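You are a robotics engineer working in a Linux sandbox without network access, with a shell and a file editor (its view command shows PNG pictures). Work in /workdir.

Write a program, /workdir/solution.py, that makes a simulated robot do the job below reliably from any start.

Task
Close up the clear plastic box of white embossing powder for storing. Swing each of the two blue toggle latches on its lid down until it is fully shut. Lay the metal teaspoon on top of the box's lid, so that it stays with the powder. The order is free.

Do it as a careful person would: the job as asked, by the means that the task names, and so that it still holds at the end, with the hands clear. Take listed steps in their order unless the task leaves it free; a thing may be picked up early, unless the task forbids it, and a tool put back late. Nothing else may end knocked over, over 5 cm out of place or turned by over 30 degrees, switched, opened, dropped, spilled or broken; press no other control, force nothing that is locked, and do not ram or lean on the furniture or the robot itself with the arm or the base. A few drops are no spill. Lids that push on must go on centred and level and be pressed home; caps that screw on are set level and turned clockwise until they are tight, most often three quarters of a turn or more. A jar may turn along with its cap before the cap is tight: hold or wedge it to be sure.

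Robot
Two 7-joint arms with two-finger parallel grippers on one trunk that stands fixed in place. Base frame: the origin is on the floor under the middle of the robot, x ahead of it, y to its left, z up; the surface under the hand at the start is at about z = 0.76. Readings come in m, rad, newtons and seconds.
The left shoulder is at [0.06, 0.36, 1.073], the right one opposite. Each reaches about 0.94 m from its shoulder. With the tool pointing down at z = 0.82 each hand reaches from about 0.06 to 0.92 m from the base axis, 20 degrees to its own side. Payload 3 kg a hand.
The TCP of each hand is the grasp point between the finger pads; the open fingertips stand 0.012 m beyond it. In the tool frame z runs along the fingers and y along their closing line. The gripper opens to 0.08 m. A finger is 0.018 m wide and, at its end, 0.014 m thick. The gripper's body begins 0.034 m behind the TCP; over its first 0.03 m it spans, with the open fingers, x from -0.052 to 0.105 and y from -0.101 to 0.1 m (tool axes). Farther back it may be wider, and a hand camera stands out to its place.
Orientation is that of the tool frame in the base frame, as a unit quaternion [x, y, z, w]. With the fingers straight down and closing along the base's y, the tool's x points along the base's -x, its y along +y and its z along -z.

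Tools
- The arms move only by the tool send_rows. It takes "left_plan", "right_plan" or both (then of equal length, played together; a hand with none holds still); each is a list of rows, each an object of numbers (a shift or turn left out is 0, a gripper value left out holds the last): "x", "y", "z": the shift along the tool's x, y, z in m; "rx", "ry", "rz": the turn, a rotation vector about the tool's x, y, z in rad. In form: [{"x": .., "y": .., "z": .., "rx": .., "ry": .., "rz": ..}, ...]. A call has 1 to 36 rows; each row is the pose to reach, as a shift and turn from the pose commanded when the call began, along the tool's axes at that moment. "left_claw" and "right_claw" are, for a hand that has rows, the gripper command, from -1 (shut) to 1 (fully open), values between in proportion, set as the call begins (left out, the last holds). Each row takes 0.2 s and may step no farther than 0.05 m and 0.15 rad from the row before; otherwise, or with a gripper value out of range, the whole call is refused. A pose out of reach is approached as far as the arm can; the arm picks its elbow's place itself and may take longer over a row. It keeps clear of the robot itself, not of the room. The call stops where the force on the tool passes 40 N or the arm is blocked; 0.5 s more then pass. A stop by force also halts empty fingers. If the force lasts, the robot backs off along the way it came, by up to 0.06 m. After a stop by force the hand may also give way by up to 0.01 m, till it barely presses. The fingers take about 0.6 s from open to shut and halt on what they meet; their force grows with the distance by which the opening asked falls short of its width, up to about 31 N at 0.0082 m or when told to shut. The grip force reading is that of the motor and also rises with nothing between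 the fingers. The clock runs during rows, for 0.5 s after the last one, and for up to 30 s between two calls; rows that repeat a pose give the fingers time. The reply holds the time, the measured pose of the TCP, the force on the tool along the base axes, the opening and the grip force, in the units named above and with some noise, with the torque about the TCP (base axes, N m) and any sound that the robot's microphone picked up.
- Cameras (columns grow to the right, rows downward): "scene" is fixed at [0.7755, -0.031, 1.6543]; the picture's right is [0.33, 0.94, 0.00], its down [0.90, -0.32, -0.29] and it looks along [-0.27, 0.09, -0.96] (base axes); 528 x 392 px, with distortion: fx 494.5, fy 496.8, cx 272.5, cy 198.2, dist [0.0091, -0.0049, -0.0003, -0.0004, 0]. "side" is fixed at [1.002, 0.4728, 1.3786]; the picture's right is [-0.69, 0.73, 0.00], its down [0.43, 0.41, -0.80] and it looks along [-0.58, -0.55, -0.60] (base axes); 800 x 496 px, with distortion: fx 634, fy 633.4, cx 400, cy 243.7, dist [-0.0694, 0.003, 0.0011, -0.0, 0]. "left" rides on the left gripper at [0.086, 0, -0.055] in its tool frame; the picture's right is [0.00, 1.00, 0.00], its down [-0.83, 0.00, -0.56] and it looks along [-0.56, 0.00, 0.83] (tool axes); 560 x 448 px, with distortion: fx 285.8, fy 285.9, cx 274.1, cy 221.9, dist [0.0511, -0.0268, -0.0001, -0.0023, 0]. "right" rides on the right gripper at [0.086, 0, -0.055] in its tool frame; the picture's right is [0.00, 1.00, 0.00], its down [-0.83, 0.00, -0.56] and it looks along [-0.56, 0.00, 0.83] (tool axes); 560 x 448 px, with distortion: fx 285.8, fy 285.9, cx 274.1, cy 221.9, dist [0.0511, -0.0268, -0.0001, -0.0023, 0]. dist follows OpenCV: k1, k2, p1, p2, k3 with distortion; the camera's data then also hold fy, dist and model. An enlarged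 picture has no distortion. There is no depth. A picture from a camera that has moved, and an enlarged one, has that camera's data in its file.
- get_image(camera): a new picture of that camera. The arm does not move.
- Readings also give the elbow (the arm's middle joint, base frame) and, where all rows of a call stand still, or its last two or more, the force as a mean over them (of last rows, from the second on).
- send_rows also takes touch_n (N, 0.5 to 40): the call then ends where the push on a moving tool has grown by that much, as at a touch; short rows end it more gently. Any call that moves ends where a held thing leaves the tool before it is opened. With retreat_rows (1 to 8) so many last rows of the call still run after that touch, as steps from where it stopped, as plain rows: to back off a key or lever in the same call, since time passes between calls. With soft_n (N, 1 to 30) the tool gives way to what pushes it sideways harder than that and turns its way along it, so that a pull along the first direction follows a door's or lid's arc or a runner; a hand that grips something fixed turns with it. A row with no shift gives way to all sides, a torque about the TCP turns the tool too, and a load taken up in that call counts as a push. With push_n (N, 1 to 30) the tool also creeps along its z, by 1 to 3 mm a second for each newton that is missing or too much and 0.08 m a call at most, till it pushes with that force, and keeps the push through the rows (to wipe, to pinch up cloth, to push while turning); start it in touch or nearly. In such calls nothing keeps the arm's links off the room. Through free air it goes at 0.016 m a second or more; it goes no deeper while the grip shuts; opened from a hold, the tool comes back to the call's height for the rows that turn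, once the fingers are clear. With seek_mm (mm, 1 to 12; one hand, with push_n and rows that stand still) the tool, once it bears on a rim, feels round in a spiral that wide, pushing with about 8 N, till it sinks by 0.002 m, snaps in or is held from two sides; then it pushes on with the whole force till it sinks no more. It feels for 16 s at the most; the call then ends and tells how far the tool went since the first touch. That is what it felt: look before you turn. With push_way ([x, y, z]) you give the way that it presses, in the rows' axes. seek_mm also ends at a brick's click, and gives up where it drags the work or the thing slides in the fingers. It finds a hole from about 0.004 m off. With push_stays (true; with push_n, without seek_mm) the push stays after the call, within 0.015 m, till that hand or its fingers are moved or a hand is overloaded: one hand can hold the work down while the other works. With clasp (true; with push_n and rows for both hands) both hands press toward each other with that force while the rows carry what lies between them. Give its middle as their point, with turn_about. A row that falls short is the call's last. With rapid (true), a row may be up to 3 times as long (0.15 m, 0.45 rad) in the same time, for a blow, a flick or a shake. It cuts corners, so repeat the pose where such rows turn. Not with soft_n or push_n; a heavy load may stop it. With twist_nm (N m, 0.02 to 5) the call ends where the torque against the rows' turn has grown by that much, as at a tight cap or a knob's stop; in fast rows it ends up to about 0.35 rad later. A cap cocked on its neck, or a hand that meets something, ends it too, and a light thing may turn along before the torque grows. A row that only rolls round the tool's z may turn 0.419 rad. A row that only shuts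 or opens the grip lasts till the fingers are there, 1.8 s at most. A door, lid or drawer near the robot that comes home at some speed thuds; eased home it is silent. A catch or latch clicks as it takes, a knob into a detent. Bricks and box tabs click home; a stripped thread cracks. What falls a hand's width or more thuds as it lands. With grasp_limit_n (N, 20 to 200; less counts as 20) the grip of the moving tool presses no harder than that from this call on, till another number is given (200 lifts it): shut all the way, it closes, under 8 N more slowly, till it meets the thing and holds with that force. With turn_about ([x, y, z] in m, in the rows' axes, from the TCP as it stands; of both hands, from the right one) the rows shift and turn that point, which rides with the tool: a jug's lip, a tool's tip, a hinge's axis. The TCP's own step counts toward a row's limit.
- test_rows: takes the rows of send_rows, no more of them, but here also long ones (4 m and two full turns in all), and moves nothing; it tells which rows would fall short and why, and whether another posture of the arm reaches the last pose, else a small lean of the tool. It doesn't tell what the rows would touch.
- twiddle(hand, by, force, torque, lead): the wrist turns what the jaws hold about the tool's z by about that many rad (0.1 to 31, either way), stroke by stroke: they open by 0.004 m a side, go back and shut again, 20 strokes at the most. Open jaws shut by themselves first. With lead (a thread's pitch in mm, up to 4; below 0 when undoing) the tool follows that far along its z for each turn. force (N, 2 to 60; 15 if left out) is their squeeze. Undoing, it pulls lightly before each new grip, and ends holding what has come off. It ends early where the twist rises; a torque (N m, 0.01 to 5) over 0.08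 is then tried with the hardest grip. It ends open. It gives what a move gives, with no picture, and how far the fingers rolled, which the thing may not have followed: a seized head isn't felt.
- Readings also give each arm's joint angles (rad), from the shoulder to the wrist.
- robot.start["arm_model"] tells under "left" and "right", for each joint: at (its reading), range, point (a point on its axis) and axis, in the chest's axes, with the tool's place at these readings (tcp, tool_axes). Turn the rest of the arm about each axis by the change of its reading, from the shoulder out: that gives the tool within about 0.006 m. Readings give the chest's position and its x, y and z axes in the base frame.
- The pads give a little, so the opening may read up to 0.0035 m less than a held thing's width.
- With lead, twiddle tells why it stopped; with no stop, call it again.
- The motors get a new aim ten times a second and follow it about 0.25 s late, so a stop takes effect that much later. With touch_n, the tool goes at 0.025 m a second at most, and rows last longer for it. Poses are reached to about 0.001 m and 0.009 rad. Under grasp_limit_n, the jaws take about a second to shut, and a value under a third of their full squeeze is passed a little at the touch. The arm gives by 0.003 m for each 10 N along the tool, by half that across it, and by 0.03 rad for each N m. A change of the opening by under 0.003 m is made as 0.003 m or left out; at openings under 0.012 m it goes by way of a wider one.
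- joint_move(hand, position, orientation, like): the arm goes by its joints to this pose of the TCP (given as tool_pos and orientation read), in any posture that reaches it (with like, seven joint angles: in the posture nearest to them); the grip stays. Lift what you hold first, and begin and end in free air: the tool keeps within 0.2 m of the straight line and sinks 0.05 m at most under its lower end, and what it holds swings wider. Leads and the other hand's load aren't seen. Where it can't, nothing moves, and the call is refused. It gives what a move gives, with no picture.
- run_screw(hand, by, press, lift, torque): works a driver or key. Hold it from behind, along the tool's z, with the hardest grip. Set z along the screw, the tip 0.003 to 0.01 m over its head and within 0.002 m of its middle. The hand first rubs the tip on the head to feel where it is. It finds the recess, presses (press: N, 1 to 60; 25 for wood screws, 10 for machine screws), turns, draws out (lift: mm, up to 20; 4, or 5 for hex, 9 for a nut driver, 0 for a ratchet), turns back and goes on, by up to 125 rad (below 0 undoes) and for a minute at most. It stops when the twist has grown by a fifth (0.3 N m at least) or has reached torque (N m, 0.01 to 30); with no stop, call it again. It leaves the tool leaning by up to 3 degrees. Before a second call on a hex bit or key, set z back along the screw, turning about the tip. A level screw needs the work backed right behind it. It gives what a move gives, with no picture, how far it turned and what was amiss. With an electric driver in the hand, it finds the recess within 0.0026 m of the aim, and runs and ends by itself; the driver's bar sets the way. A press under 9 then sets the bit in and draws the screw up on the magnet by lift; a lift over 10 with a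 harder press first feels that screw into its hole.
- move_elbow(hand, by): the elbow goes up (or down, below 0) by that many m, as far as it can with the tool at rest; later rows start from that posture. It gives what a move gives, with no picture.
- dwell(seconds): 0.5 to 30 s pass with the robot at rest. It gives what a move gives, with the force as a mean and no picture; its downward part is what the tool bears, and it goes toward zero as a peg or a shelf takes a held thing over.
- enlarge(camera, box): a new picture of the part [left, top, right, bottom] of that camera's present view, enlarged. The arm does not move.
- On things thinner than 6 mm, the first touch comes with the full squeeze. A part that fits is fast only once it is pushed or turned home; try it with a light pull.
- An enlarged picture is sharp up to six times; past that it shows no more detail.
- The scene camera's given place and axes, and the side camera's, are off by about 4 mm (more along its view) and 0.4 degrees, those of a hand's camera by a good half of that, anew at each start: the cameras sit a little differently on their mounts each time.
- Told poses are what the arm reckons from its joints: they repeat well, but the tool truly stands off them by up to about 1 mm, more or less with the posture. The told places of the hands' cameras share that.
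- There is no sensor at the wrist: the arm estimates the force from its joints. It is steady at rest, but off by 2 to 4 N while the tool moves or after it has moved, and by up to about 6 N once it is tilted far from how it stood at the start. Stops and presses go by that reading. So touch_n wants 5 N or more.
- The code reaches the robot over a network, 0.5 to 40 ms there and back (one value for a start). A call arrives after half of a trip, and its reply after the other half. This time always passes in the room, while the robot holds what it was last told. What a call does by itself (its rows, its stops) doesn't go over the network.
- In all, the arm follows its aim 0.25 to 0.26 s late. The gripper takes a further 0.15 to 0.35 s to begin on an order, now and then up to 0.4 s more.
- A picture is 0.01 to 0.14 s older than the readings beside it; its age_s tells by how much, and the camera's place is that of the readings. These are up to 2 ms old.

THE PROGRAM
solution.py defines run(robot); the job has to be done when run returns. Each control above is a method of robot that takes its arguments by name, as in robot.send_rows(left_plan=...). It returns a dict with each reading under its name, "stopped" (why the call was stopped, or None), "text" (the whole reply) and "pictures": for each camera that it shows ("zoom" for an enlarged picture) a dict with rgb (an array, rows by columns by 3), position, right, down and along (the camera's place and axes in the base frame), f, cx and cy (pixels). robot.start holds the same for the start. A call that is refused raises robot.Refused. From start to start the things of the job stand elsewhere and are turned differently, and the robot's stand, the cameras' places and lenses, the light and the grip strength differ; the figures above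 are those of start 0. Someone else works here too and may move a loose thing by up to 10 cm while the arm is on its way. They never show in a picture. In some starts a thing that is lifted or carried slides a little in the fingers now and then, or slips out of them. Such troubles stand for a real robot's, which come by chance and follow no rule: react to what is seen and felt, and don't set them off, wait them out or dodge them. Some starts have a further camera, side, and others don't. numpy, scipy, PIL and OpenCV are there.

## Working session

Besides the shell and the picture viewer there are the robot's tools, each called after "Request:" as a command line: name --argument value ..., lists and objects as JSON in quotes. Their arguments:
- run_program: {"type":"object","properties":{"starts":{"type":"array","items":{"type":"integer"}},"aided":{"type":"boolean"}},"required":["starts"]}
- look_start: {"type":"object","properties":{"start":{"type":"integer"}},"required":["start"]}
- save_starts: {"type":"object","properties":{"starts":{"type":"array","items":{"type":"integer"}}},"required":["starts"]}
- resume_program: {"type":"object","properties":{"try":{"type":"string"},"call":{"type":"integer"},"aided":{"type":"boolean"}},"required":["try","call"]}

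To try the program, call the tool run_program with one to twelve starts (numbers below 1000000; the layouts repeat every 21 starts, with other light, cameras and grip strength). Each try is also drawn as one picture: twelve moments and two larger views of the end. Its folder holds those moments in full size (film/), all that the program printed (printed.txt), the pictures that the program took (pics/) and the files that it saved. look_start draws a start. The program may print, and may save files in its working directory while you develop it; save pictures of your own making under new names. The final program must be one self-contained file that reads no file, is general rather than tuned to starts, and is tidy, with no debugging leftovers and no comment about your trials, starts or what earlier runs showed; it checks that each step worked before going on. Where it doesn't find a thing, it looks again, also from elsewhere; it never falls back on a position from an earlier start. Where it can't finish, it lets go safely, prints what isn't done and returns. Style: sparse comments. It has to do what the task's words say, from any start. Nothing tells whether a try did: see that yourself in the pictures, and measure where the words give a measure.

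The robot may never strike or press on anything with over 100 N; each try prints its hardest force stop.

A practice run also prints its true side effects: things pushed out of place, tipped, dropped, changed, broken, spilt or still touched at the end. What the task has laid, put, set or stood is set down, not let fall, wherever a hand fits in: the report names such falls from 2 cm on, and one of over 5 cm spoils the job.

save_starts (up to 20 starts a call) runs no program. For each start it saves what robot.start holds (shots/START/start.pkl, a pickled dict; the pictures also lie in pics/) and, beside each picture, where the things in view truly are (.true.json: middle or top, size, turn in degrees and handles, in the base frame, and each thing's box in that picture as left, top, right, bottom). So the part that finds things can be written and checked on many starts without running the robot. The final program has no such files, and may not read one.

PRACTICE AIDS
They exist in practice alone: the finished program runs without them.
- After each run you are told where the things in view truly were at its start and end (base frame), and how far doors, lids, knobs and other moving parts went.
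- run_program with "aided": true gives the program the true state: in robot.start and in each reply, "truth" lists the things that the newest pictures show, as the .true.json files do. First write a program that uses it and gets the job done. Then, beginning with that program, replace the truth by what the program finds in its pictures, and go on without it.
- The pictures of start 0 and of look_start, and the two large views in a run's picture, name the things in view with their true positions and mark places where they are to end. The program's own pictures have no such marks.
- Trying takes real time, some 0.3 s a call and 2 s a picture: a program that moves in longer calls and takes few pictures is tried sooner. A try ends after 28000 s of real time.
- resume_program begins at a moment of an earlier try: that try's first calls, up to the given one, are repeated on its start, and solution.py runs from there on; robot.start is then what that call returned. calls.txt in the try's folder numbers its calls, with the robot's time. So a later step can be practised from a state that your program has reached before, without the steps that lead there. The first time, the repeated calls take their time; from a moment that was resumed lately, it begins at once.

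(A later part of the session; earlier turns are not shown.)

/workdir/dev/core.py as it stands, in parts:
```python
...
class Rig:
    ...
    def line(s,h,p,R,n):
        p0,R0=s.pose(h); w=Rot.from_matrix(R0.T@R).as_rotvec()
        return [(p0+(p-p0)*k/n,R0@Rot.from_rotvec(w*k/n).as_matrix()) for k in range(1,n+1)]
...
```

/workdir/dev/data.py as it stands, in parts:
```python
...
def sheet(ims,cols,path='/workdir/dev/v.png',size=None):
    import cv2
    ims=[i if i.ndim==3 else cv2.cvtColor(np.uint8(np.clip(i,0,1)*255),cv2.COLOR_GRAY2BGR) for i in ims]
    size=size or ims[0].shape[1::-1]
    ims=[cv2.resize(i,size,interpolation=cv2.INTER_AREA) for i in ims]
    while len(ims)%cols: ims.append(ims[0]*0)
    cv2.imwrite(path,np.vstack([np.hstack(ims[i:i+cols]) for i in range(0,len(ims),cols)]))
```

View /workdir/dev/v.png

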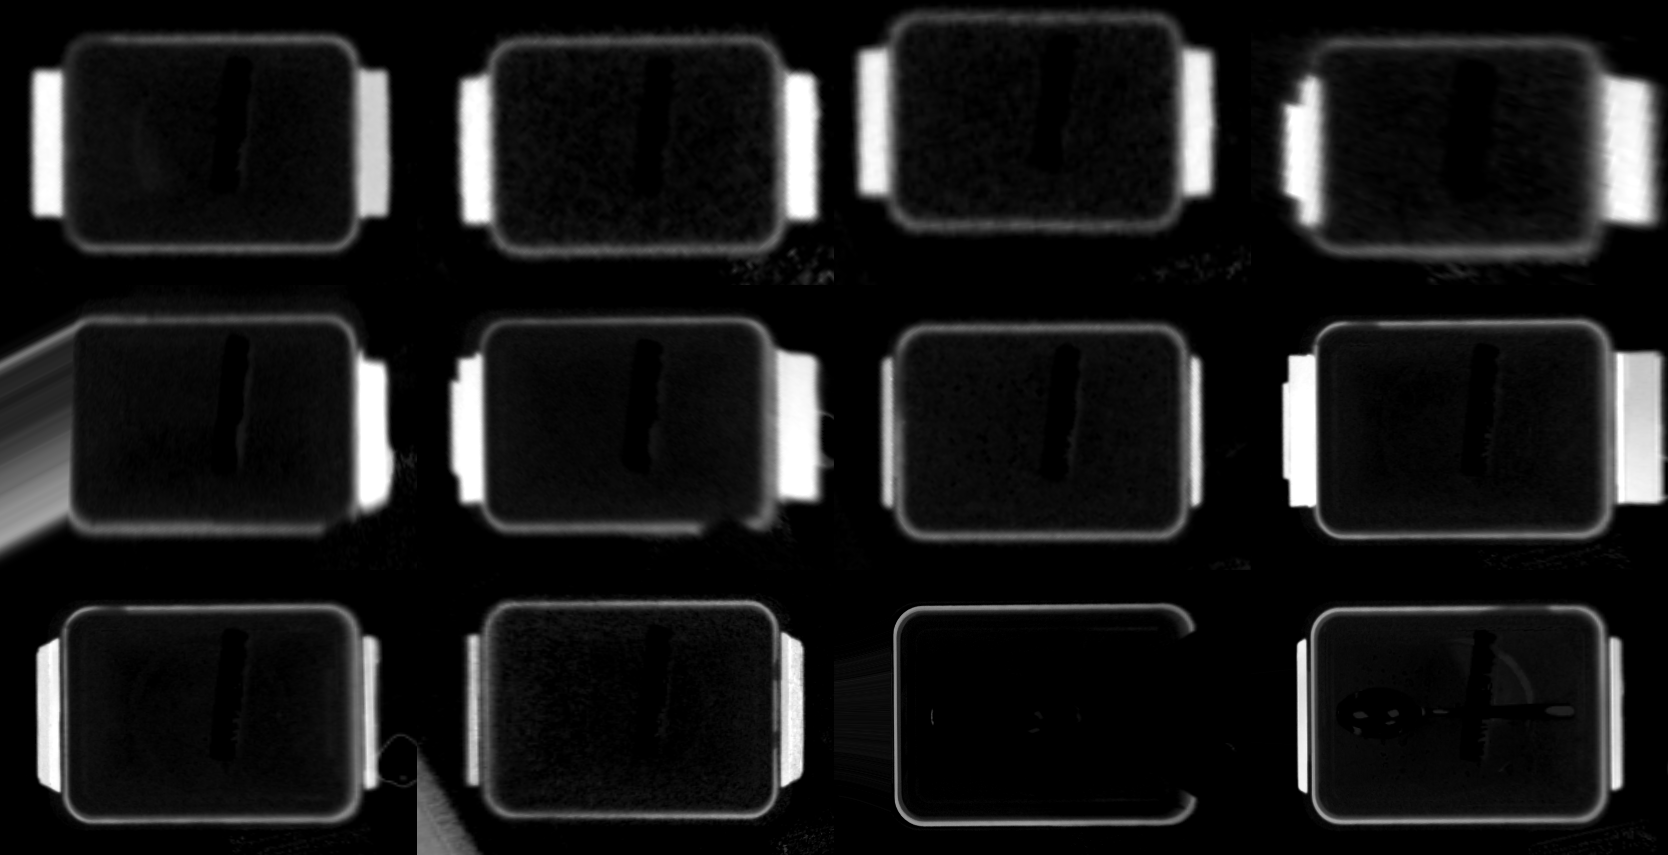

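```bash
cd /workdir; cat > dev/p1.py <<'E'
from typing import NamedTuple

import cv2
import numpy as np
from scipy.optimize import minimize
from scipy.spatial.transform import Rotation

UP = np.array([0.0, 0.0, 1.0])
TABLE_Z = 0.76
TABLE_MIDDLE, TABLE_HALF = np.array([0.56, 0.0, 0.0]), (0.45, 0.75)

# Outline (y, z; mm) of an open finger on its camera-side face: the black pad and the grey bone behind it.
FINGER_PAD = [(41, 8), (50.3, 8), (50.3, -5.2), (49.3, -5.2), (40.5, -13.9), (37.5, -11.5), (37.5, 0)]
FINGER_BONE = [(50.3, 8), (54, 8), (54, -6), (58, -12), (46, -19), (40.5, -13.9), (49.3, -5.2), (50.3, -5.2)]

# The box, about the middle of its lid's top.
LID_HEIGHT = 0.059
GASKET_HALF, GASKET_CORNER, GASKET_DEPTH = np.array([0.0875, 0.064]), 0.016, 0.005
HINGE_REACH, HINGE_DEPTH, LATCH_HALF_WIDTH = 0.0905, 0.001, 0.043
# Flange, plate and hook of a shut latch about its hinge: (outward, sideways, up) ranges in mm.
LATCH_PARTS = [((-1.9, 3.6), (-43, 43), (-1.3, 1.0)), ((2.1, 4.0), (-43, 43), (-15.8, 0)),
               ((-3.5, 2.1), (-26, 26), (-15.3, -13))]


def level(angle):
    return np.array([np.cos(angle), np.sin(angle), 0.0])


def wrap(angle, period=2 * np.pi):
    return (angle + period / 2) % period - period / 2


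def grid(origin, along, across, half_along, half_across, step):
    a = np.arange(-round(half_along / step), round(half_along / step) + 1) * step
    b = np.arange(-round(half_across / step), round(half_across / step) + 1) * step
    return origin + a[None, :, None] * along + b[:, None, None] * across


def correlation(a, b):
    a, b = a - a.mean(), b - b.mean()
    return float(a @ b / (np.linalg.norm(a) * np.linalg.norm(b) + 1e-9))


def climb(score, start, steps):
    """The local maximum of score near start, as (argument, value)."""
    start = np.asarray(start, float)
    simplex = np.vstack([np.zeros(len(start)), np.eye(len(start))])
    found = minimize(lambda q: -score(start + q * steps), simplex[0], method="Nelder-Mead",
                     options={"initial_simplex": simplex, "xatol": 0.03, "fatol": 1e-3, "maxfev": 400})
    return start + found.x * steps, -found.fun


class Place(NamedTuple):
    """Where a thing lies: its middle, the direction of its length, and how well it matched."""
    middle: np.ndarray
    yaw: float
    score: float = 0.0

    def points(self, local):
        return self.middle + np.asarray(local) @ np.array([level(self.yaw), level(self.yaw + np.pi / 2), UP])

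    def near(self, other, distance, turn):
        return (np.linalg.norm((self.middle - other.middle)[:2]) < distance
                and abs(wrap(self.yaw - other.yaw, np.pi)) < turn)


class View:
    """A white-balanced picture and its camera."""

    def __init__(self, picture):
        rgb = np.asarray(picture["rgb"], np.float32)[..., :3]
        high, low = rgb.max(-1), rgb.min(-1)
        grey = rgb[(high - low < 0.3 * high) & (high > 60) & (high < 250)]
        self.rgb = rgb / np.median(grey / grey.mean(1, keepdims=True), 0) if len(grey) > 500 else rgb
        self.position = np.array(picture["position"], float)
        self.axes = np.column_stack([picture[k] for k in ("right", "down", "along")]).astype(float)
        self.focal = np.array([picture["f"], picture.get("fy", picture["f"])], float)
        self.centre = np.array([picture["cx"], picture["cy"]], float)
        dist = picture.get("dist")
        self.dist = np.zeros(5) if dist is None else np.array(dist, float)

    def project(self, points):
        """Pixels of points; those behind the camera or far outside its view land off the picture."""
        local = (np.asarray(points, float) - self.position) @ self.axes
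        depth = np.maximum(local[..., 2], 1e-4)
        x, y = local[..., 0] / depth, local[..., 1] / depth
        k1, k2, p1, p2, k3 = self.dist
        r2 = x * x + y * y
        gain = 1 + r2 * (k1 + r2 * (k2 + r2 * k3))
        bent = np.stack([x * gain + 2 * p1 * x * y + p2 * (r2 + 2 * x * x),
                         y * gain + 2 * p2 * x * y + p1 * (r2 + 2 * y * y)], -1)
        return np.where((r2 < 2.5)[..., None], bent * self.focal + self.centre, -1e3)

    def sample(self, image, points):
        """The image's values at a grid of points, and which of them are in the picture."""
        pixels = self.project(points).astype(np.float32)
        inside = ((pixels >= 0) & (pixels <= np.array(image.shape[1::-1]) - 1)).all(-1)
        return cv2.remap(image, pixels, None, cv2.INTER_LINEAR, borderMode=cv2.BORDER_REPLICATE), inside

    def top_view(self, image, points, step):
        """Like sample, smoothed so that a coarse grid misses no thin line."""
        nearest = max(self.position[2] - points[0, 0, 2], 0.05)
        return self.sample(cv2.GaussianBlur(image, (0, 0), max(0.4 * step * self.focal[0] / nearest, 0.3)), points)

    def violet(self):
        red, green, blue = np.moveaxis(self.rgb, -1, 0)
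        return np.clip((blue - green - 0.6 * np.abs(green - red)) / (blue + 15), 0, 1)


def mount_error(view, tcp, frame):
    """How far a hand's camera sits off its told place (tool axes), from where it shows the open fingers."""
    spots = [(y, z) for y in np.arange(36, 60, 0.7) for z in np.arange(-20, 9, 0.7)]
    depth = np.array([[cv2.pointPolygonTest(np.float32(outline), spot, True) for spot in spots]
                      for outline in (FINGER_PAD, FINGER_BONE)])
    on_finger = depth.max(0) > 0
    pattern = np.tile(np.clip(depth[1] - depth[0], -1, 1)[on_finger], 2)
    points = np.array([[(9, side * y, z) for y, z in np.array(spots)[on_finger]] for side in (-1, 1)])
    points = tcp + points / 1000 @ frame.T
    shade = np.log(view.rgb.mean(-1) + 20)

    def match(shift):
        return correlation(view.sample(shade, points - view.axes @ shift)[0].ravel(), pattern)

    sideways, ahead = np.arange(-0.006, 0.0061, 0.002), np.arange(-0.012, 0.0121, 0.004)
    first = max(((a, b, c) for a in sideways for b in sideways for c in ahead), key=match)
    shift, score = climb(match, first, 0.001)
    return frame.T @ view.axes @ shift if score > 0.8 else None


def best_matches(layer, pattern, radius, step, period, count):
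    """The peaks (score, (row, column), yaw) of a turned pattern(along, across) in a top view."""
    plane = grid(np.zeros(3), level(0), level(np.pi / 2), radius, radius, step)
    margin = len(plane) // 2
    padded = cv2.copyMakeBorder(layer, margin, margin, margin, margin, cv2.BORDER_CONSTANT, value=0)
    best, best_yaw = np.full(layer.shape, -1.0, np.float32), np.zeros(layer.shape)
    for yaw in np.arange(0, period, np.radians(4)):
        shape, window = pattern(plane @ level(yaw), plane @ level(yaw + np.pi / 2))
        window = window.astype(np.float32) / window.sum()
        shape = shape - (shape * window).sum()
        kernel = (shape * window / np.sqrt((shape ** 2 * window).sum())).astype(np.float32)
        product, mean, square = (cv2.matchTemplate(image, weights, cv2.TM_CCORR) for image, weights in
                                 ((padded, kernel), (padded, window), (padded ** 2, window)))
        score = product / np.sqrt(np.maximum(square - mean ** 2, 0) + 0.01)
        best_yaw[score > best] = yaw
        best = np.maximum(best, score)
    peaks = []
    for _ in range(count):
        at = np.unravel_index(best.argmax(), best.shape)
        peaks.append((float(best[at]), at, best_yaw[at]))
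        cv2.circle(best, (int(at[1]), int(at[0])), round(0.04 / step), -1, -1)
    return peaks


def gasket_distance(along, across):
    beyond = np.abs([along, across]).T - (GASKET_HALF - GASKET_CORNER)
    return (np.linalg.norm(np.maximum(beyond, 0), axis=-1) + np.minimum(beyond.max(-1), 0) - GASKET_CORNER).T


def lid_pattern(along, across):
    distance = gasket_distance(along, across)
    beside_latch = (np.abs(across) < LATCH_HALF_WIDTH) & (distance > 0) & (np.abs(along) > GASKET_HALF[0])
    shape = np.maximum(np.exp(-0.5 * (distance / 0.003) ** 2), beside_latch)
    return shape, (distance > -0.03) & (distance < np.where(beside_latch, 0.006, 0.012))


def find_box(view, around=None):
    """The lid's top, by its violet gasket and the blue latches beside it, or None."""
    step = 0.003
    middle, half = (TABLE_MIDDLE, TABLE_HALF) if around is None else (around.middle, (0.25, 0.25))
    plane = grid(np.array([*middle[:2], TABLE_Z + LID_HEIGHT - GASKET_DEPTH]), level(0), level(np.pi / 2), *half, step)
    violet = view.violet()
    layer, seen = view.top_view(violet, plane, step)
    (_, at, yaw), = best_matches(np.minimum(layer / 0.2, 1) * seen, lid_pattern, 0.12, step, np.pi, 1)

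    spots = grid(np.array([0, 0, -GASKET_DEPTH]), level(0), level(np.pi / 2), 0.1, 0.075, 0.0013).reshape(-1, 3)
    distance = gasket_distance(spots[:, 0], spots[:, 1])
    band = (np.abs(distance) < 0.006) & (np.abs(spots[:, 1]) > LATCH_HALF_WIDTH + 0.004)
    spots, ridge = spots[band][None], np.exp(-0.5 * (distance[band] / 0.002) ** 2)
    violet = np.minimum(violet, 0.35)

    def match(pose):
        values, inside = view.sample(violet, Place(pose[:3], pose[3]).points(spots))
        return correlation(values[inside], ridge[inside[0]]) if inside.mean() > 0.6 else 0.0

    pose, score = climb(match, [*plane[at] + GASKET_DEPTH * UP, yaw], np.array([0.002, 0.002, 0.002, 0.02]))
    return Place(pose[:3], wrap(pose[3], np.pi), score) if score > 0.1 else None


def latch_angle(view, box, outward):
    """How many degrees the latch on the box's outward end stands open, or None where it isn't seen."""
    hinge = box.middle + HINGE_REACH * outward - HINGE_DEPTH * UP
    sideways = np.cross(UP, outward)
    blue = view.violet() > 0.38
    around = np.zeros(blue.shape, np.uint8)
    rim = view.project(hinge + np.array([r * outward + s * sideways + z * UP for r in (-0.006, 0.02)
                                         for s in (-0.05, 0.05) for z in (-0.02, 0.01)]))
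    cv2.fillConvexPoly(around, cv2.convexHull(np.int32(rim)), 1)
    blue &= around > 0
    corners = np.array([[(r, s, z) for r in rs for s in ss for z in zs] for rs, ss, zs in LATCH_PARTS]) / 1000
    overlap = {}
    for angle in range(0, 101, 10):
        swung = Rotation.from_rotvec(-np.radians(angle) * sideways).as_matrix() @ np.column_stack([outward, sideways, UP])
        for shift in np.arange(-0.001, 0.0011, 0.0005):
            drawn = np.zeros(blue.shape, np.uint8)
            for part in view.project(hinge + shift * outward + corners @ swung.T):
                cv2.fillConvexPoly(drawn, cv2.convexHull(np.int32(np.round(part * 16))), 1, shift=4)
            share = np.count_nonzero(drawn & blue) / max(np.count_nonzero(drawn | blue), 1)
            overlap[angle] = max(overlap.get(angle, 0), share)
    return overlap
E
python3 - <<'E'
import sys,time; sys.path.insert(0,'/workdir/dev')
from p1 import *; from data import *
np.set_printoptions(precision=2,suppress=True,linewidth=150)
out=[];t=time.time(); E={}
for s in range(61):
    st,T=start(s)
    for h in ('left','right'):
        v=View(st['pictures'][h]); R=Rotation.from_quat(st[h+'_orientation']).as_matrix()
        e=mount_error(v,np.array(st[h+'_tool_pos']),R); E[s,h]=e
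        out.append([*(v.axes.T@R@e*1000),*(e*1000)])
print(time.time()-t)
out=np.array(out); print(out[[0,1,18,27]]); print('min',out.min(0),'\nmax',out.max(0),'\nmean',out.mean(0),'\nstd',out.std(0))
pickle.dump(E,open('dev/E.pkl','wb'))
for run,s,names in (('008_start6',6,['lopen','ropen','lhalf','rhalf','lshut','rshut','sp_over','done','parked']),('004_start0',0,['l0','r0','l3','r3'])):
  for n in names:
    p,T=pickle.load(open(f'runs/{run}/{n}.pkl','rb')); v=View(p); h='right' if n[0]=='r' else 'left'
    if n!='parked':
        y=v.axes[:,0]; z=-UP; R=np.column_stack([np.cross(y,z),y,z]); v.position+=R@E[s,h]
    pl=np.array(T['left powder box latch']['pivot']); pr=np.array(T['right powder box latch']['pivot']); c=(pl+pr)/2+UP*0.001
    t=time.time(); b=find_box(v,Place(c,0)); t=time.time()-t
    u=level(b.yaw); u*=np.sign(u[1])*(1 if h=='left' else -1)
    print(n,(b.middle-c)*1000,round(np.degrees(b.yaw),1),round(b.score,2),round(t,2),T[h+' powder box latch']['now'],np.array(list(latch_angle(v,b,u).values())))
E
```

```text
12.352479934692383
[[-0.18 -0.33 -0.19  0.38 -0.18  0.03]
 [ 1.55 -3.39 -1.71  3.77  1.54  0.5 ]
 [ 0.96 -2.13  4.48 -0.76  0.96  4.91]
 [-2.88 -2.68  6.99 -1.71 -2.88  7.29]]
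min [-3.81 -4.74 -7.1  -3.25 -3.81 -4.44] 
max [4.41 2.11 6.99 7.52 4.41 7.29] 
mean [ 0.27 -1.02 -0.57  1.16  0.27  0.1 ] 
std [1.67 1.35 2.56 2.03 1.67 2.07]Traceback (most recent call last):
  File "<stdin>", line 20, in <module>
  File "/workdir/dev/p1.py", line 173, in find_box
    (_, at, yaw), = best_matches(np.minimum(layer / 0.2, 1) * seen, lid_pattern, 0.12, step, np.pi, 1)
                    ~~~~~~~~~~~~^^^^^^^^^^^^^^^^^^^^^^^^^^^^^^^^^^^^^^^^^^^^^^^^^^^^^^^^^^^^^^^^^^^^^^
  File "/workdir/dev/p1.py", line 141, in best_matches
    product, mean, square = (cv2.matchTemplate(image, weights, cv2.TM_CCORR) for image, weights in
    ^^^^^^^^^^^^^^^^^^^^^
  File "/workdir/dev/p1.py", line 141, in <genexpr>
    product, mean, square = (cv2.matchTemplate(image, weights, cv2.TM_CCORR) for image, weights in
                             ~~~~~~~~~~~~~~~~~^^^^^^^^^^^^^^^^^^^^^^^^^^^^^^
cv2.error: OpenCV(4.12.0) /io/opencv/modules/imgproc/src/templmatch.cpp:1168: error: (-215:Assertion failed) (depth == CV_8U || depth == CV_32F) && type == _templ.type() && _img.dims() <= 2 in function 'matchTemplate'
```

```bash
cd /workdir; python3 - <<'E'
s=open('dev/p1.py').read()
s=s.replace("window = window.astype(np.float32) / window.sum()","window = (window / window.sum()).astype(np.float32)")
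s=s.replace("return frame.T @ view.axes @ shift if score > 0.8 else None","return shift if score > 0.8 else None").replace("told place (tool axes)","told place (in its own axes)")
open('dev/p1.py','w').write(s)
E
cat > dev/t1.py <<'E'
import sys,time; sys.path.insert(0,'/workdir/dev')
from p1 import *; from data import *
np.set_printoptions(precision=2,suppress=True,linewidth=150)
E={}
for s in (0,6):
    st,T=start(s)
    for h in ('left','right'):
        v=View(st['pictures'][h]); R=Rotation.from_quat(st[h+'_orientation']).as_matrix()
        E[s,h]=mount_error(v,np.array(st[h+'_tool_pos']),R)
for run,s,names in (('008_start6',6,['lopen','ropen','lhalf','rhalf','lshut','rshut','sp_over','done','parked']),('004_start0',0,['l0','r0','l3','r3'])):
  for n in names:
    p,T=pickle.load(open(f'runs/{run}/{n}.pkl','rb')); v=View(p); h='right' if n[0]=='r' else 'left'
    if n!='parked': v.position+=v.axes@E[s,h]
    pl=np.array(T['left powder box latch']['pivot']); pr=np.array(T['right powder box latch']['pivot']); c=(pl+pr)/2+UP*0.001
    t=time.time(); b=find_box(v,Place(c,0)); t=time.time()-t
    u=level(b.yaw); u*=np.sign(u[1])*(1 if h=='left' else -1)
    d=(b.middle-c)*1000
    print(n,np.array([d@u,d@np.cross(UP,u),d[2]]),round(np.degrees(b.yaw),1),round(b.score,2),round(t,2),T[h+' powder box latch']['now'],np.array(list(latch_angle(v,b,u).values())))
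E
python3 dev/t1.py
```

```text
lopen [-2.88 -0.69 -0.98] -63.4 0.93 0.09 100.0 [0.62 0.74 0.8  0.85 0.89 0.9  0.9  0.89 0.87 0.88 0.84]
ropen [-0.53 -0.5  -2.92] -63.1 0.94 0.07 100.0 [0.67 0.78 0.85 0.89 0.88 0.89 0.9  0.91 0.91 0.9  0.88]
lhalf [-2.64 -0.61 -1.24] -63.4 0.94 0.07 60.8 [0.43 0.52 0.61 0.68 0.73 0.75 0.76 0.72 0.69 0.65 0.57]
rhalf [-0.71 -0.3  -2.95] -63.1 0.94 0.08 59.8 [0.46 0.56 0.65 0.72 0.78 0.81 0.83 0.79 0.75 0.69 0.63]
lshut [-2.32 -0.25 -1.25] -63.4 0.94 0.07 -0.0 [0.56 0.68 0.7  0.66 0.64 0.63 0.64 0.64 0.64 0.63 0.62]
rshut [-0.91 -0.37 -2.32] -63.0 0.94 0.07 -0.0 [0.6  0.72 0.7  0.65 0.63 0.62 0.63 0.63 0.62 0.62 0.64]
sp_over [ 0.31 -0.71  1.41] -63.5 0.9 0.07 -0.0 [0. 0. 0. 0. 0. 0. 0. 0. 0. 0. 0.]
done [ 0.15 -0.69 -2.03] -63.4 0.92 0.07 -0.0 [0.44 0.63 0.56 0.56 0.57 0.59 0.59 0.6  0.62 0.65 0.6 ]
parked [  2.16  -3.8  -22.34] -63.2 0.98 0.09 -0.0 [0.47 0.55 0.49 0.38 0.32 0.29 0.26 0.25 0.25 0.26 0.26]
l0 [-3.81 -1.2  -1.45] -63.3 0.91 0.08 100.0 [0.7  0.75 0.79 0.82 0.86 0.86 0.85 0.81 0.83 0.81 0.75]
r0 [-2.07 -1.38 -1.56] -63.4 0.93 0.07 100.0 [0.74 0.78 0.81 0.82 0.82 0.82 0.85 0.83 0.84 0.83 0.79]
l3 [-3.25 -0.85  1.21] -63.0 0.91 0.08 0.0 [0.58 0.64 0.67 0.71 0.71 0.66 0.62 0.57 0.52 0.44 0.36]
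r3 [-1.56 -1.86  0.65] -63.2 0.87 0.07 -0.0 [0.65 0.73 0.75 0.77 0.77 0.72 0.68 0.63 0.56 0.49 0.39]
```

```bash
cd /workdir; cat > dev/t2.py <<'E'
import sys,time; sys.path.insert(0,'/workdir/dev')
import p1
from p1 import *; from data import *
np.set_printoptions(precision=2,suppress=True,linewidth=150)
V=[]
for s in range(61):
    st,T=start(s)
    for h in ('left','right'): V.append((View(st['pictures'][h]),np.array(st[h+'_tool_pos']),Rotation.from_quat(st[h+'_orientation']).as_matrix()))
P,B=np.array(FINGER_PAD),np.array(FINGER_BONE)
def ev(d):
    p1.FINGER_PAD=P+d; p1.FINGER_BONE=B+d
    return np.array([mount_error(*v) for v in V]).mean(0)*1000
for d in ([0,0],[0,1.2],[0.5,1.2]): print(d,ev(np.array(d)))
E
python3 dev/t2.py
```

```text
[0, 0] [ 0.27 -1.02 -0.57]
[0, 1.2] [ 0.26 -1.65  0.4 ]
[0.5, 1.2] [ 0.27 -1.93 -0.38]
```

```bash
cd /workdir; python3 - <<'E'
import re,sys
sys.path.insert(0,'dev')
import p1
s=open('dev/p1.py').read()
f=lambda L:[(round(y-0.9,1),round(z-1.0,1)) for y,z in L]
s=re.sub(r'FINGER_PAD = .*',f'FINGER_PAD = {f(p1.FINGER_PAD)}'.replace('.0)',')'),s,1)
s=re.sub(r'FINGER_BONE = .*',f'FINGER_BONE = {f(p1.FINGER_BONE)}'.replace('.0)',')'),s,1)
open('dev/p1.py','w').write(s)
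E
grep ^FINGER dev/p1.py
cat > dev/t3.py <<'E'
import sys,time; sys.path.insert(0,'/workdir/dev')
import p1
from p1 import *; from data import *
np.set_printoptions(precision=2,suppress=True,linewidth=150)
E={}
for s in (0,6):
    st,T=start(s)
    for h in ('left','right'):
        v=View(st['pictures'][h]); R=Rotation.from_quat(st[h+'_orientation']).as_matrix()
        E[s,h]=mount_error(v,np.array(st[h+'_tool_pos']),R)
D=[]
for run,s,names in (('008_start6',6,['lopen','ropen','lshut','rshut','sp_over','done']),('004_start0',0,['l0','r0','l3','r3'])):
  for n in names:
    p,T=pickle.load(open(f'runs/{run}/{n}.pkl','rb')); v=View(p); h='right' if n[0]=='r' else 'left'
    v.position+=v.axes@E[s,h]
    pl=np.array(T['left powder box latch']['pivot']); pr=np.array(T['right powder box latch']['pivot']); c=(pl+pr)/2+UP*0.001
    D.append((n,v,c,h,T[h+' powder box latch']['now']))
if __name__=='__main__':
  for a,b,r in ((.0875,.064,.016),(.0875,.064,.018),(.087,.064,.016),(.0865,.064,.016),(.087,.0635,.016),(.0865,.0635,.016),(.087,.0635,.014),(.087,.063,.016)):
    p1.GASKET_HALF=np.array([a,b]); p1.GASKET_CORNER=r; o=[]
    for n,v,c,h,_ in D:
        bx=find_box(v,Place(c,0)); u=level(bx.yaw); u*=np.sign(u[1])*(1 if h=='left' else -1); d=(bx.middle-c)*1000
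        o.append([d@u,d[2],bx.score*100])
    o=np.array(o); print(a,b,r,o.mean(0),o[:,0],o[:,1])
E
python3 dev/t3.py
```

```text
FINGER_PAD = [(40.1, 7), (49.4, 7), (49.4, -6.2), (48.4, -6.2), (39.6, -14.9), (36.6, -12.5), (36.6, -1)]
FINGER_BONE = [(49.4, 7), (53.1, 7), (53.1, -7), (57.1, -13), (45.1, -20), (39.6, -14.9), (48.4, -6.2), (49.4, -6.2)]
0.0875 0.064 0.016 [-3.22 -0.73 91.99] [-4.32 -1.95 -3.77 -2.45 -1.51 -1.28 -5.35 -3.64 -4.87 -3.06] [-0.78 -2.87 -1.06 -2.28  1.36 -1.77 -1.1  -1.33  1.54  0.94]
0.0875 0.064 0.018 [-2.64 -0.28 91.3 ] [-3.73 -1.39 -3.21 -1.85 -0.87 -0.93 -5.04 -2.87 -4.27 -2.25] [-0.24 -2.37 -0.58 -1.77  1.92 -1.05 -0.73 -0.81  1.75  1.07]
0.087 0.064 0.016 [-2.91 -0.48 91.67] [-4.   -1.68 -3.46 -2.12 -1.01 -1.14 -5.27 -3.22 -4.51 -2.66] [-0.46 -2.62 -0.79 -1.97  1.8  -1.41 -0.89 -1.04  1.66  0.97]
0.0865 0.064 0.016 [-2.55 -0.24 90.87] [-3.63 -1.28 -3.14 -1.75 -0.64 -0.88 -5.05 -2.8  -4.06 -2.26] [-0.18 -2.37 -0.44 -1.75  1.97 -0.92 -0.68 -0.82  1.75  1.01]
0.087 0.0635 0.016 [-1.81  0.61 92.42] [-2.91 -0.59 -2.31 -1.06 -0.58 -0.6  -3.65 -1.9  -3.24 -1.29] [ 0.68 -1.35  0.37 -0.78  2.25  0.04  0.4   0.2   2.45  1.85]
0.0865 0.0635 0.016 [-1.52  0.83 92.27] [-2.65 -0.22 -2.01 -0.72 -0.46 -0.39 -3.48 -1.51 -2.83 -0.91] [ 0.96 -1.03  0.67 -0.48  2.28  0.34  0.62  0.44  2.57  1.9 ]
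0.087 0.0635 0.014 [-2.28  0.26 91.29] [-3.35 -1.2  -2.89 -1.58 -0.68 -0.82 -4.05 -2.58 -3.71 -1.98] [ 0.26 -1.82 -0.07 -1.19  2.17 -0.46 -0.02 -0.22  2.23  1.71]
0.087 0.063 0.016 [-0.84  1.59 92.39] [-1.84  0.39 -1.3  -0.   -0.46 -0.2  -2.32 -0.77 -1.84 -0.07] [ 1.81 -0.19  1.5   0.45  2.56  1.07  1.52  1.34  3.22  2.59]<stdin>:6: DeprecationWarning: 'count' is passed as positional argument
<stdin>:7: DeprecationWarning: 'count' is passed as positional argument
```

```bash
cd /workdir; sed -i 's/np.array(\[0.0875, 0.064\]), 0.016, 0.005/np.array([0.087, 0.063]), 0.016, 0.0035/' dev/p1.py; cat > dev/t4.py <<'E'
from t3 import *
ims=[]
for n,v,c,h,ang in D:
    if n in('sp_over','done'): continue
    bx=find_box(v,Place(c,0)); u=level(bx.yaw); u*=np.sign(u[1])*(1 if h=='left' else -1)
    hinge=bx.middle+HINGE_REACH*u-HINGE_DEPTH*UP; sw=np.cross(UP,u)
    corners = np.array([[(r, s, z) for r in rs for s in ss for z in zs] for rs, ss, zs in LATCH_PARTS]) / 1000
    R=Rotation.from_rotvec(-np.radians(ang)*sw).as_matrix()@np.column_stack([u,sw,UP])
    q=v.project(hinge); x0,y0=int(q[0])-100,int(q[1])-40; k=4
    im=cv2.resize(np.uint8(np.clip(v.rgb[y0:y0+60,x0:x0+200,::-1]*1.4,0,255)),None,fx=k,fy=k,interpolation=cv2.INTER_CUBIC)
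    for part in v.project(hinge+corners@R.T):
        cv2.polylines(im,[cv2.convexHull(np.int32((part-[x0,y0]+0.5)*k))],True,(0,255,255),1)
    cv2.putText(im,n,(5,20),0,0.7,(0,0,255),2); ims.append(im)
    print(n,np.array(list(latch_angle(v,bx,u).values())))
sheet(ims,2)
E
cd dev; cd ..; PYTHONPATH=dev python3 dev/t4.py
```

```text
Traceback (most recent call last):
  File "/workdir/dev/t4.py", line 1, in <module>
    from t3 import *
  File "/workdir/dev/t3.py", line 2, in <module>
    import p1
  File "/workdir/dev/p1.py", line 3, in <module>
    import cv2
ModuleNotFoundError: No module named 'cv2'
```

View /workdir/dev/v.png

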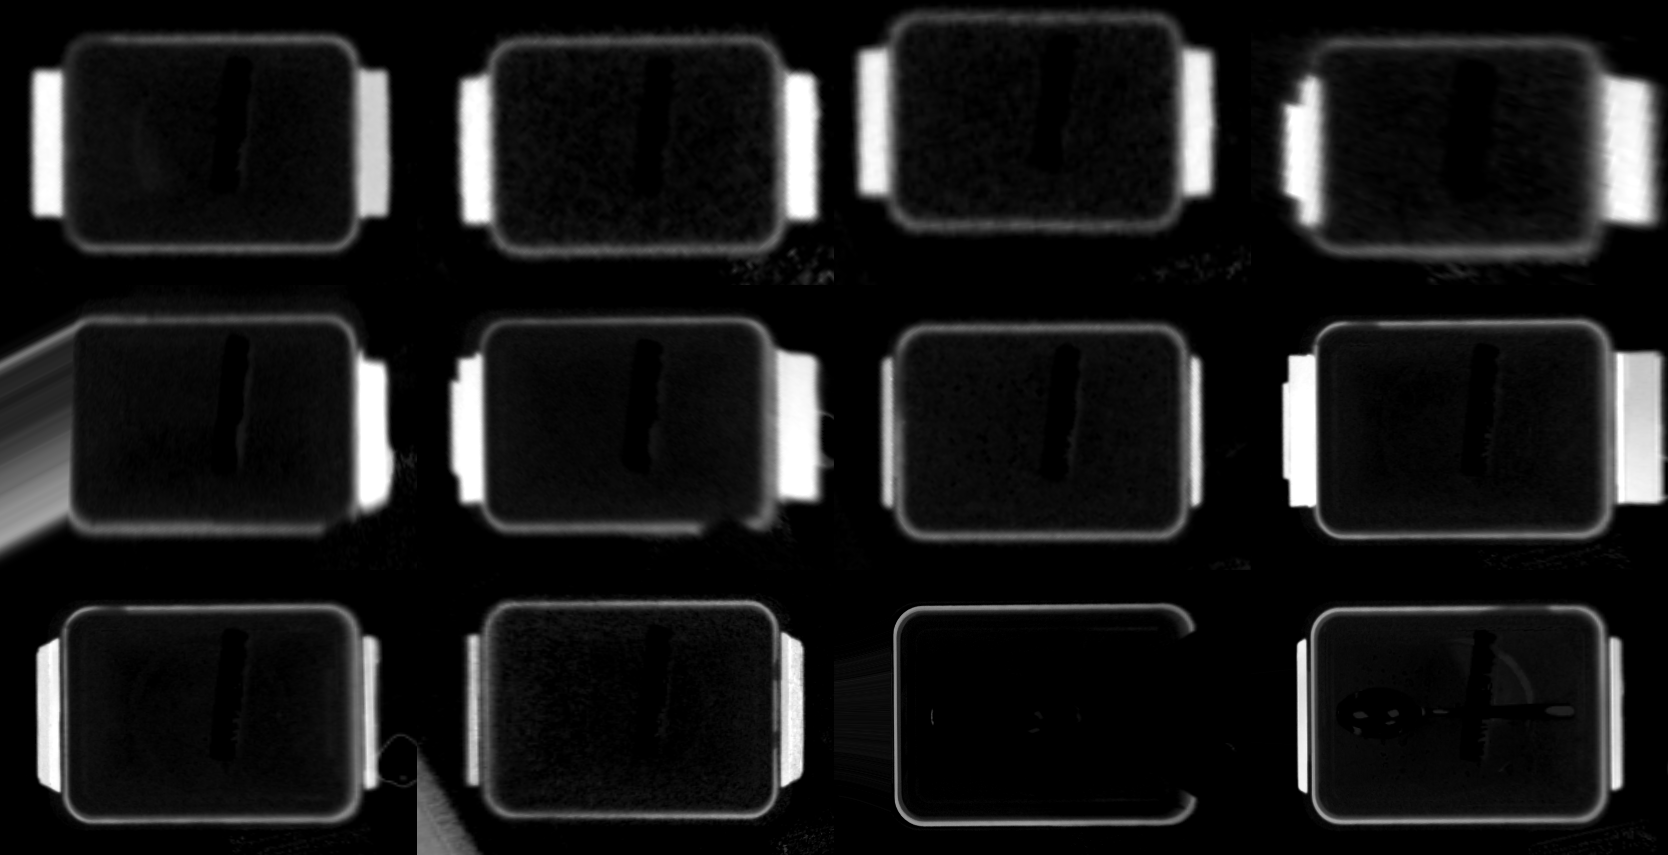

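```bash
cd /workdir; python3 dev/t4.py
```

```text
lopen [0.77 0.83 0.87 0.89 0.9  0.9  0.9  0.91 0.92 0.93 0.95]
ropen [0.73 0.83 0.88 0.9  0.89 0.88 0.87 0.9  0.9  0.91 0.94]
lshut [0.76 0.77 0.7  0.65 0.63 0.62 0.63 0.63 0.62 0.62 0.64]
rshut [0.78 0.77 0.7  0.65 0.62 0.61 0.62 0.62 0.61 0.61 0.64]
l0 [0.84 0.87 0.9  0.86 0.86 0.86 0.86 0.87 0.86 0.87 0.91]
r0 [0.86 0.9  0.86 0.82 0.82 0.83 0.86 0.84 0.82 0.86 0.88]
l3 [0.74 0.79 0.81 0.82 0.83 0.8  0.76 0.74 0.65 0.57 0.47]
r3 [0.82 0.84 0.83 0.84 0.83 0.81 0.79 0.76 0.71 0.62 0.52]
```

View /workdir/dev/v.png

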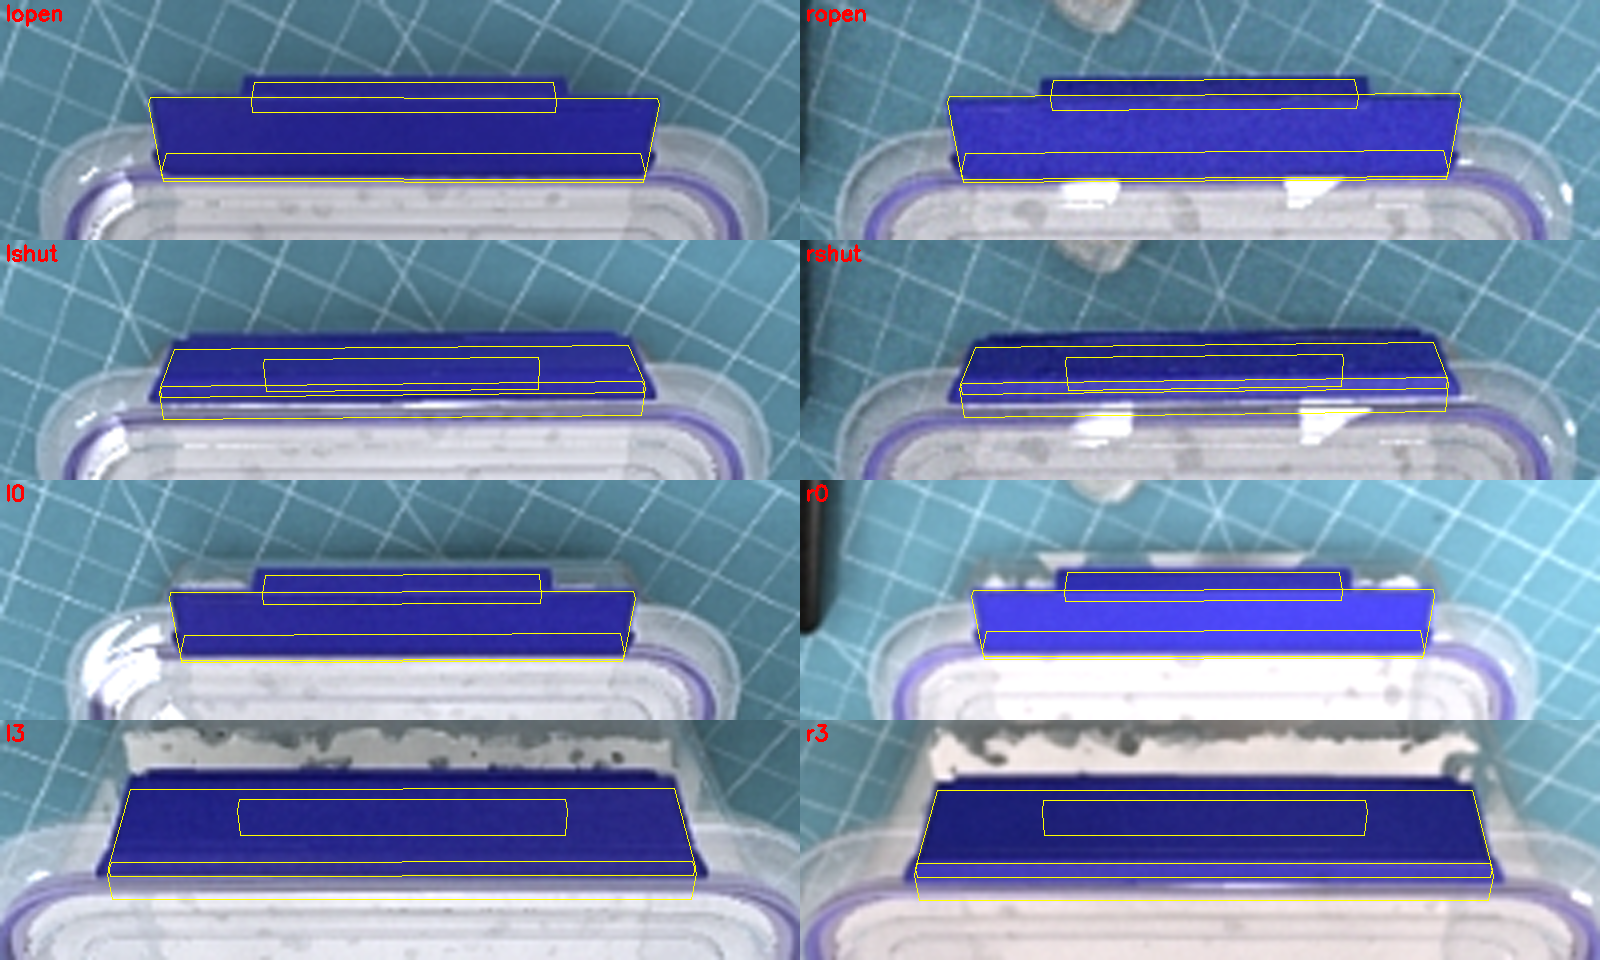

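```bash
cd /workdir; cat > dev/t5.py <<'E'
from t3 import *
for n in ('lhalf','rhalf'):
    p,T=pickle.load(open(f'runs/008_start6/{n}.pkl','rb')); v=View(p); h='right' if n[0]=='r' else 'left'
    v.position+=v.axes@E[6,h]; D.append((n,v,D[0][2],h,T[h+' powder box latch']['now']))
S=[]
for n,v,c,h,ang in D:
    if n in('sp_over',): continue
    bx=find_box(v,Place(c,0)); u=level(bx.yaw); u*=np.sign(u[1])*(1 if h=='left' else -1)
    hinge=bx.middle+HINGE_REACH*u-HINGE_DEPTH*UP; sw=np.cross(UP,u)
    R=Rotation.from_rotvec(-np.radians(ang)*sw).as_matrix()@np.column_stack([u,sw,UP])
    q=v.project(hinge); x0,y0=int(q[0])-100,max(int(q[1])-40,0); k=3
    blue=cv2.resize(v.violet()[y0:y0+60,x0:x0+200],None,fx=k,fy=k,interpolation=cv2.INTER_CUBIC)>0.42
    S.append((n,v,hinge,R,x0,y0,blue))
def iou(x,verbose=False):
    parts=[((x[0],x[1]),(-43.5,43.5),(x[2],x[3])),((x[4],x[5]),(-43,43),(x[6],x[2])),((x[7],x[4]),(-x[9],x[9]),(x[8],x[8]+2.3))]
    corners = np.array([[(r, s, z) for r in rs for s in ss for z in zs] for rs, ss, zs in parts]) / 1000
    o=[]
    for n,v,hinge,R,x0,y0,blue in S:
        d=np.zeros(blue.shape,np.uint8)
        for part in v.project(hinge+corners@R.T):
            cv2.fillConvexPoly(d,cv2.convexHull(np.int32(((part-[x0,y0]+0.5)*3-0.5)*16)),1,shift=4)
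        o.append(np.count_nonzero(d&blue)/np.count_nonzero(d|blue))
    if verbose: print([s[0] for s in S],np.array(o))
    return np.mean(o)
x=np.array([0,5,-1.3,1,3.5,6,-15.8,-2,-15.3,27.5])
for i in range(4): x,s=climb(iou,x,0.7); print(x,s)
iou(x,True)
E
python3 dev/t5.py
```

```text
[  0.48   4.51  -1.62  -0.67   4.75   5.45 -16.75  -0.81 -17.07  27.92] 0.9216524449793707
[  0.48   4.51  -1.62  -0.67   4.75   5.45 -16.75  -0.81 -17.07  27.92] 0.9216524449793707
[  0.48   4.51  -1.62  -0.67   4.75   5.45 -16.75  -0.81 -17.07  27.92] 0.9216524449793707
[  0.48   4.51  -1.62  -0.67   4.75   5.45 -16.75  -0.81 -17.07  27.92] 0.9216524449793707
['lopen', 'ropen', 'lshut', 'rshut', 'done', 'l0', 'r0', 'l3', 'r3', 'lhalf', 'rhalf'] [0.94 0.96 0.92 0.95 0.85 0.85 0.9  0.91 0.98 0.97 0.91]
```

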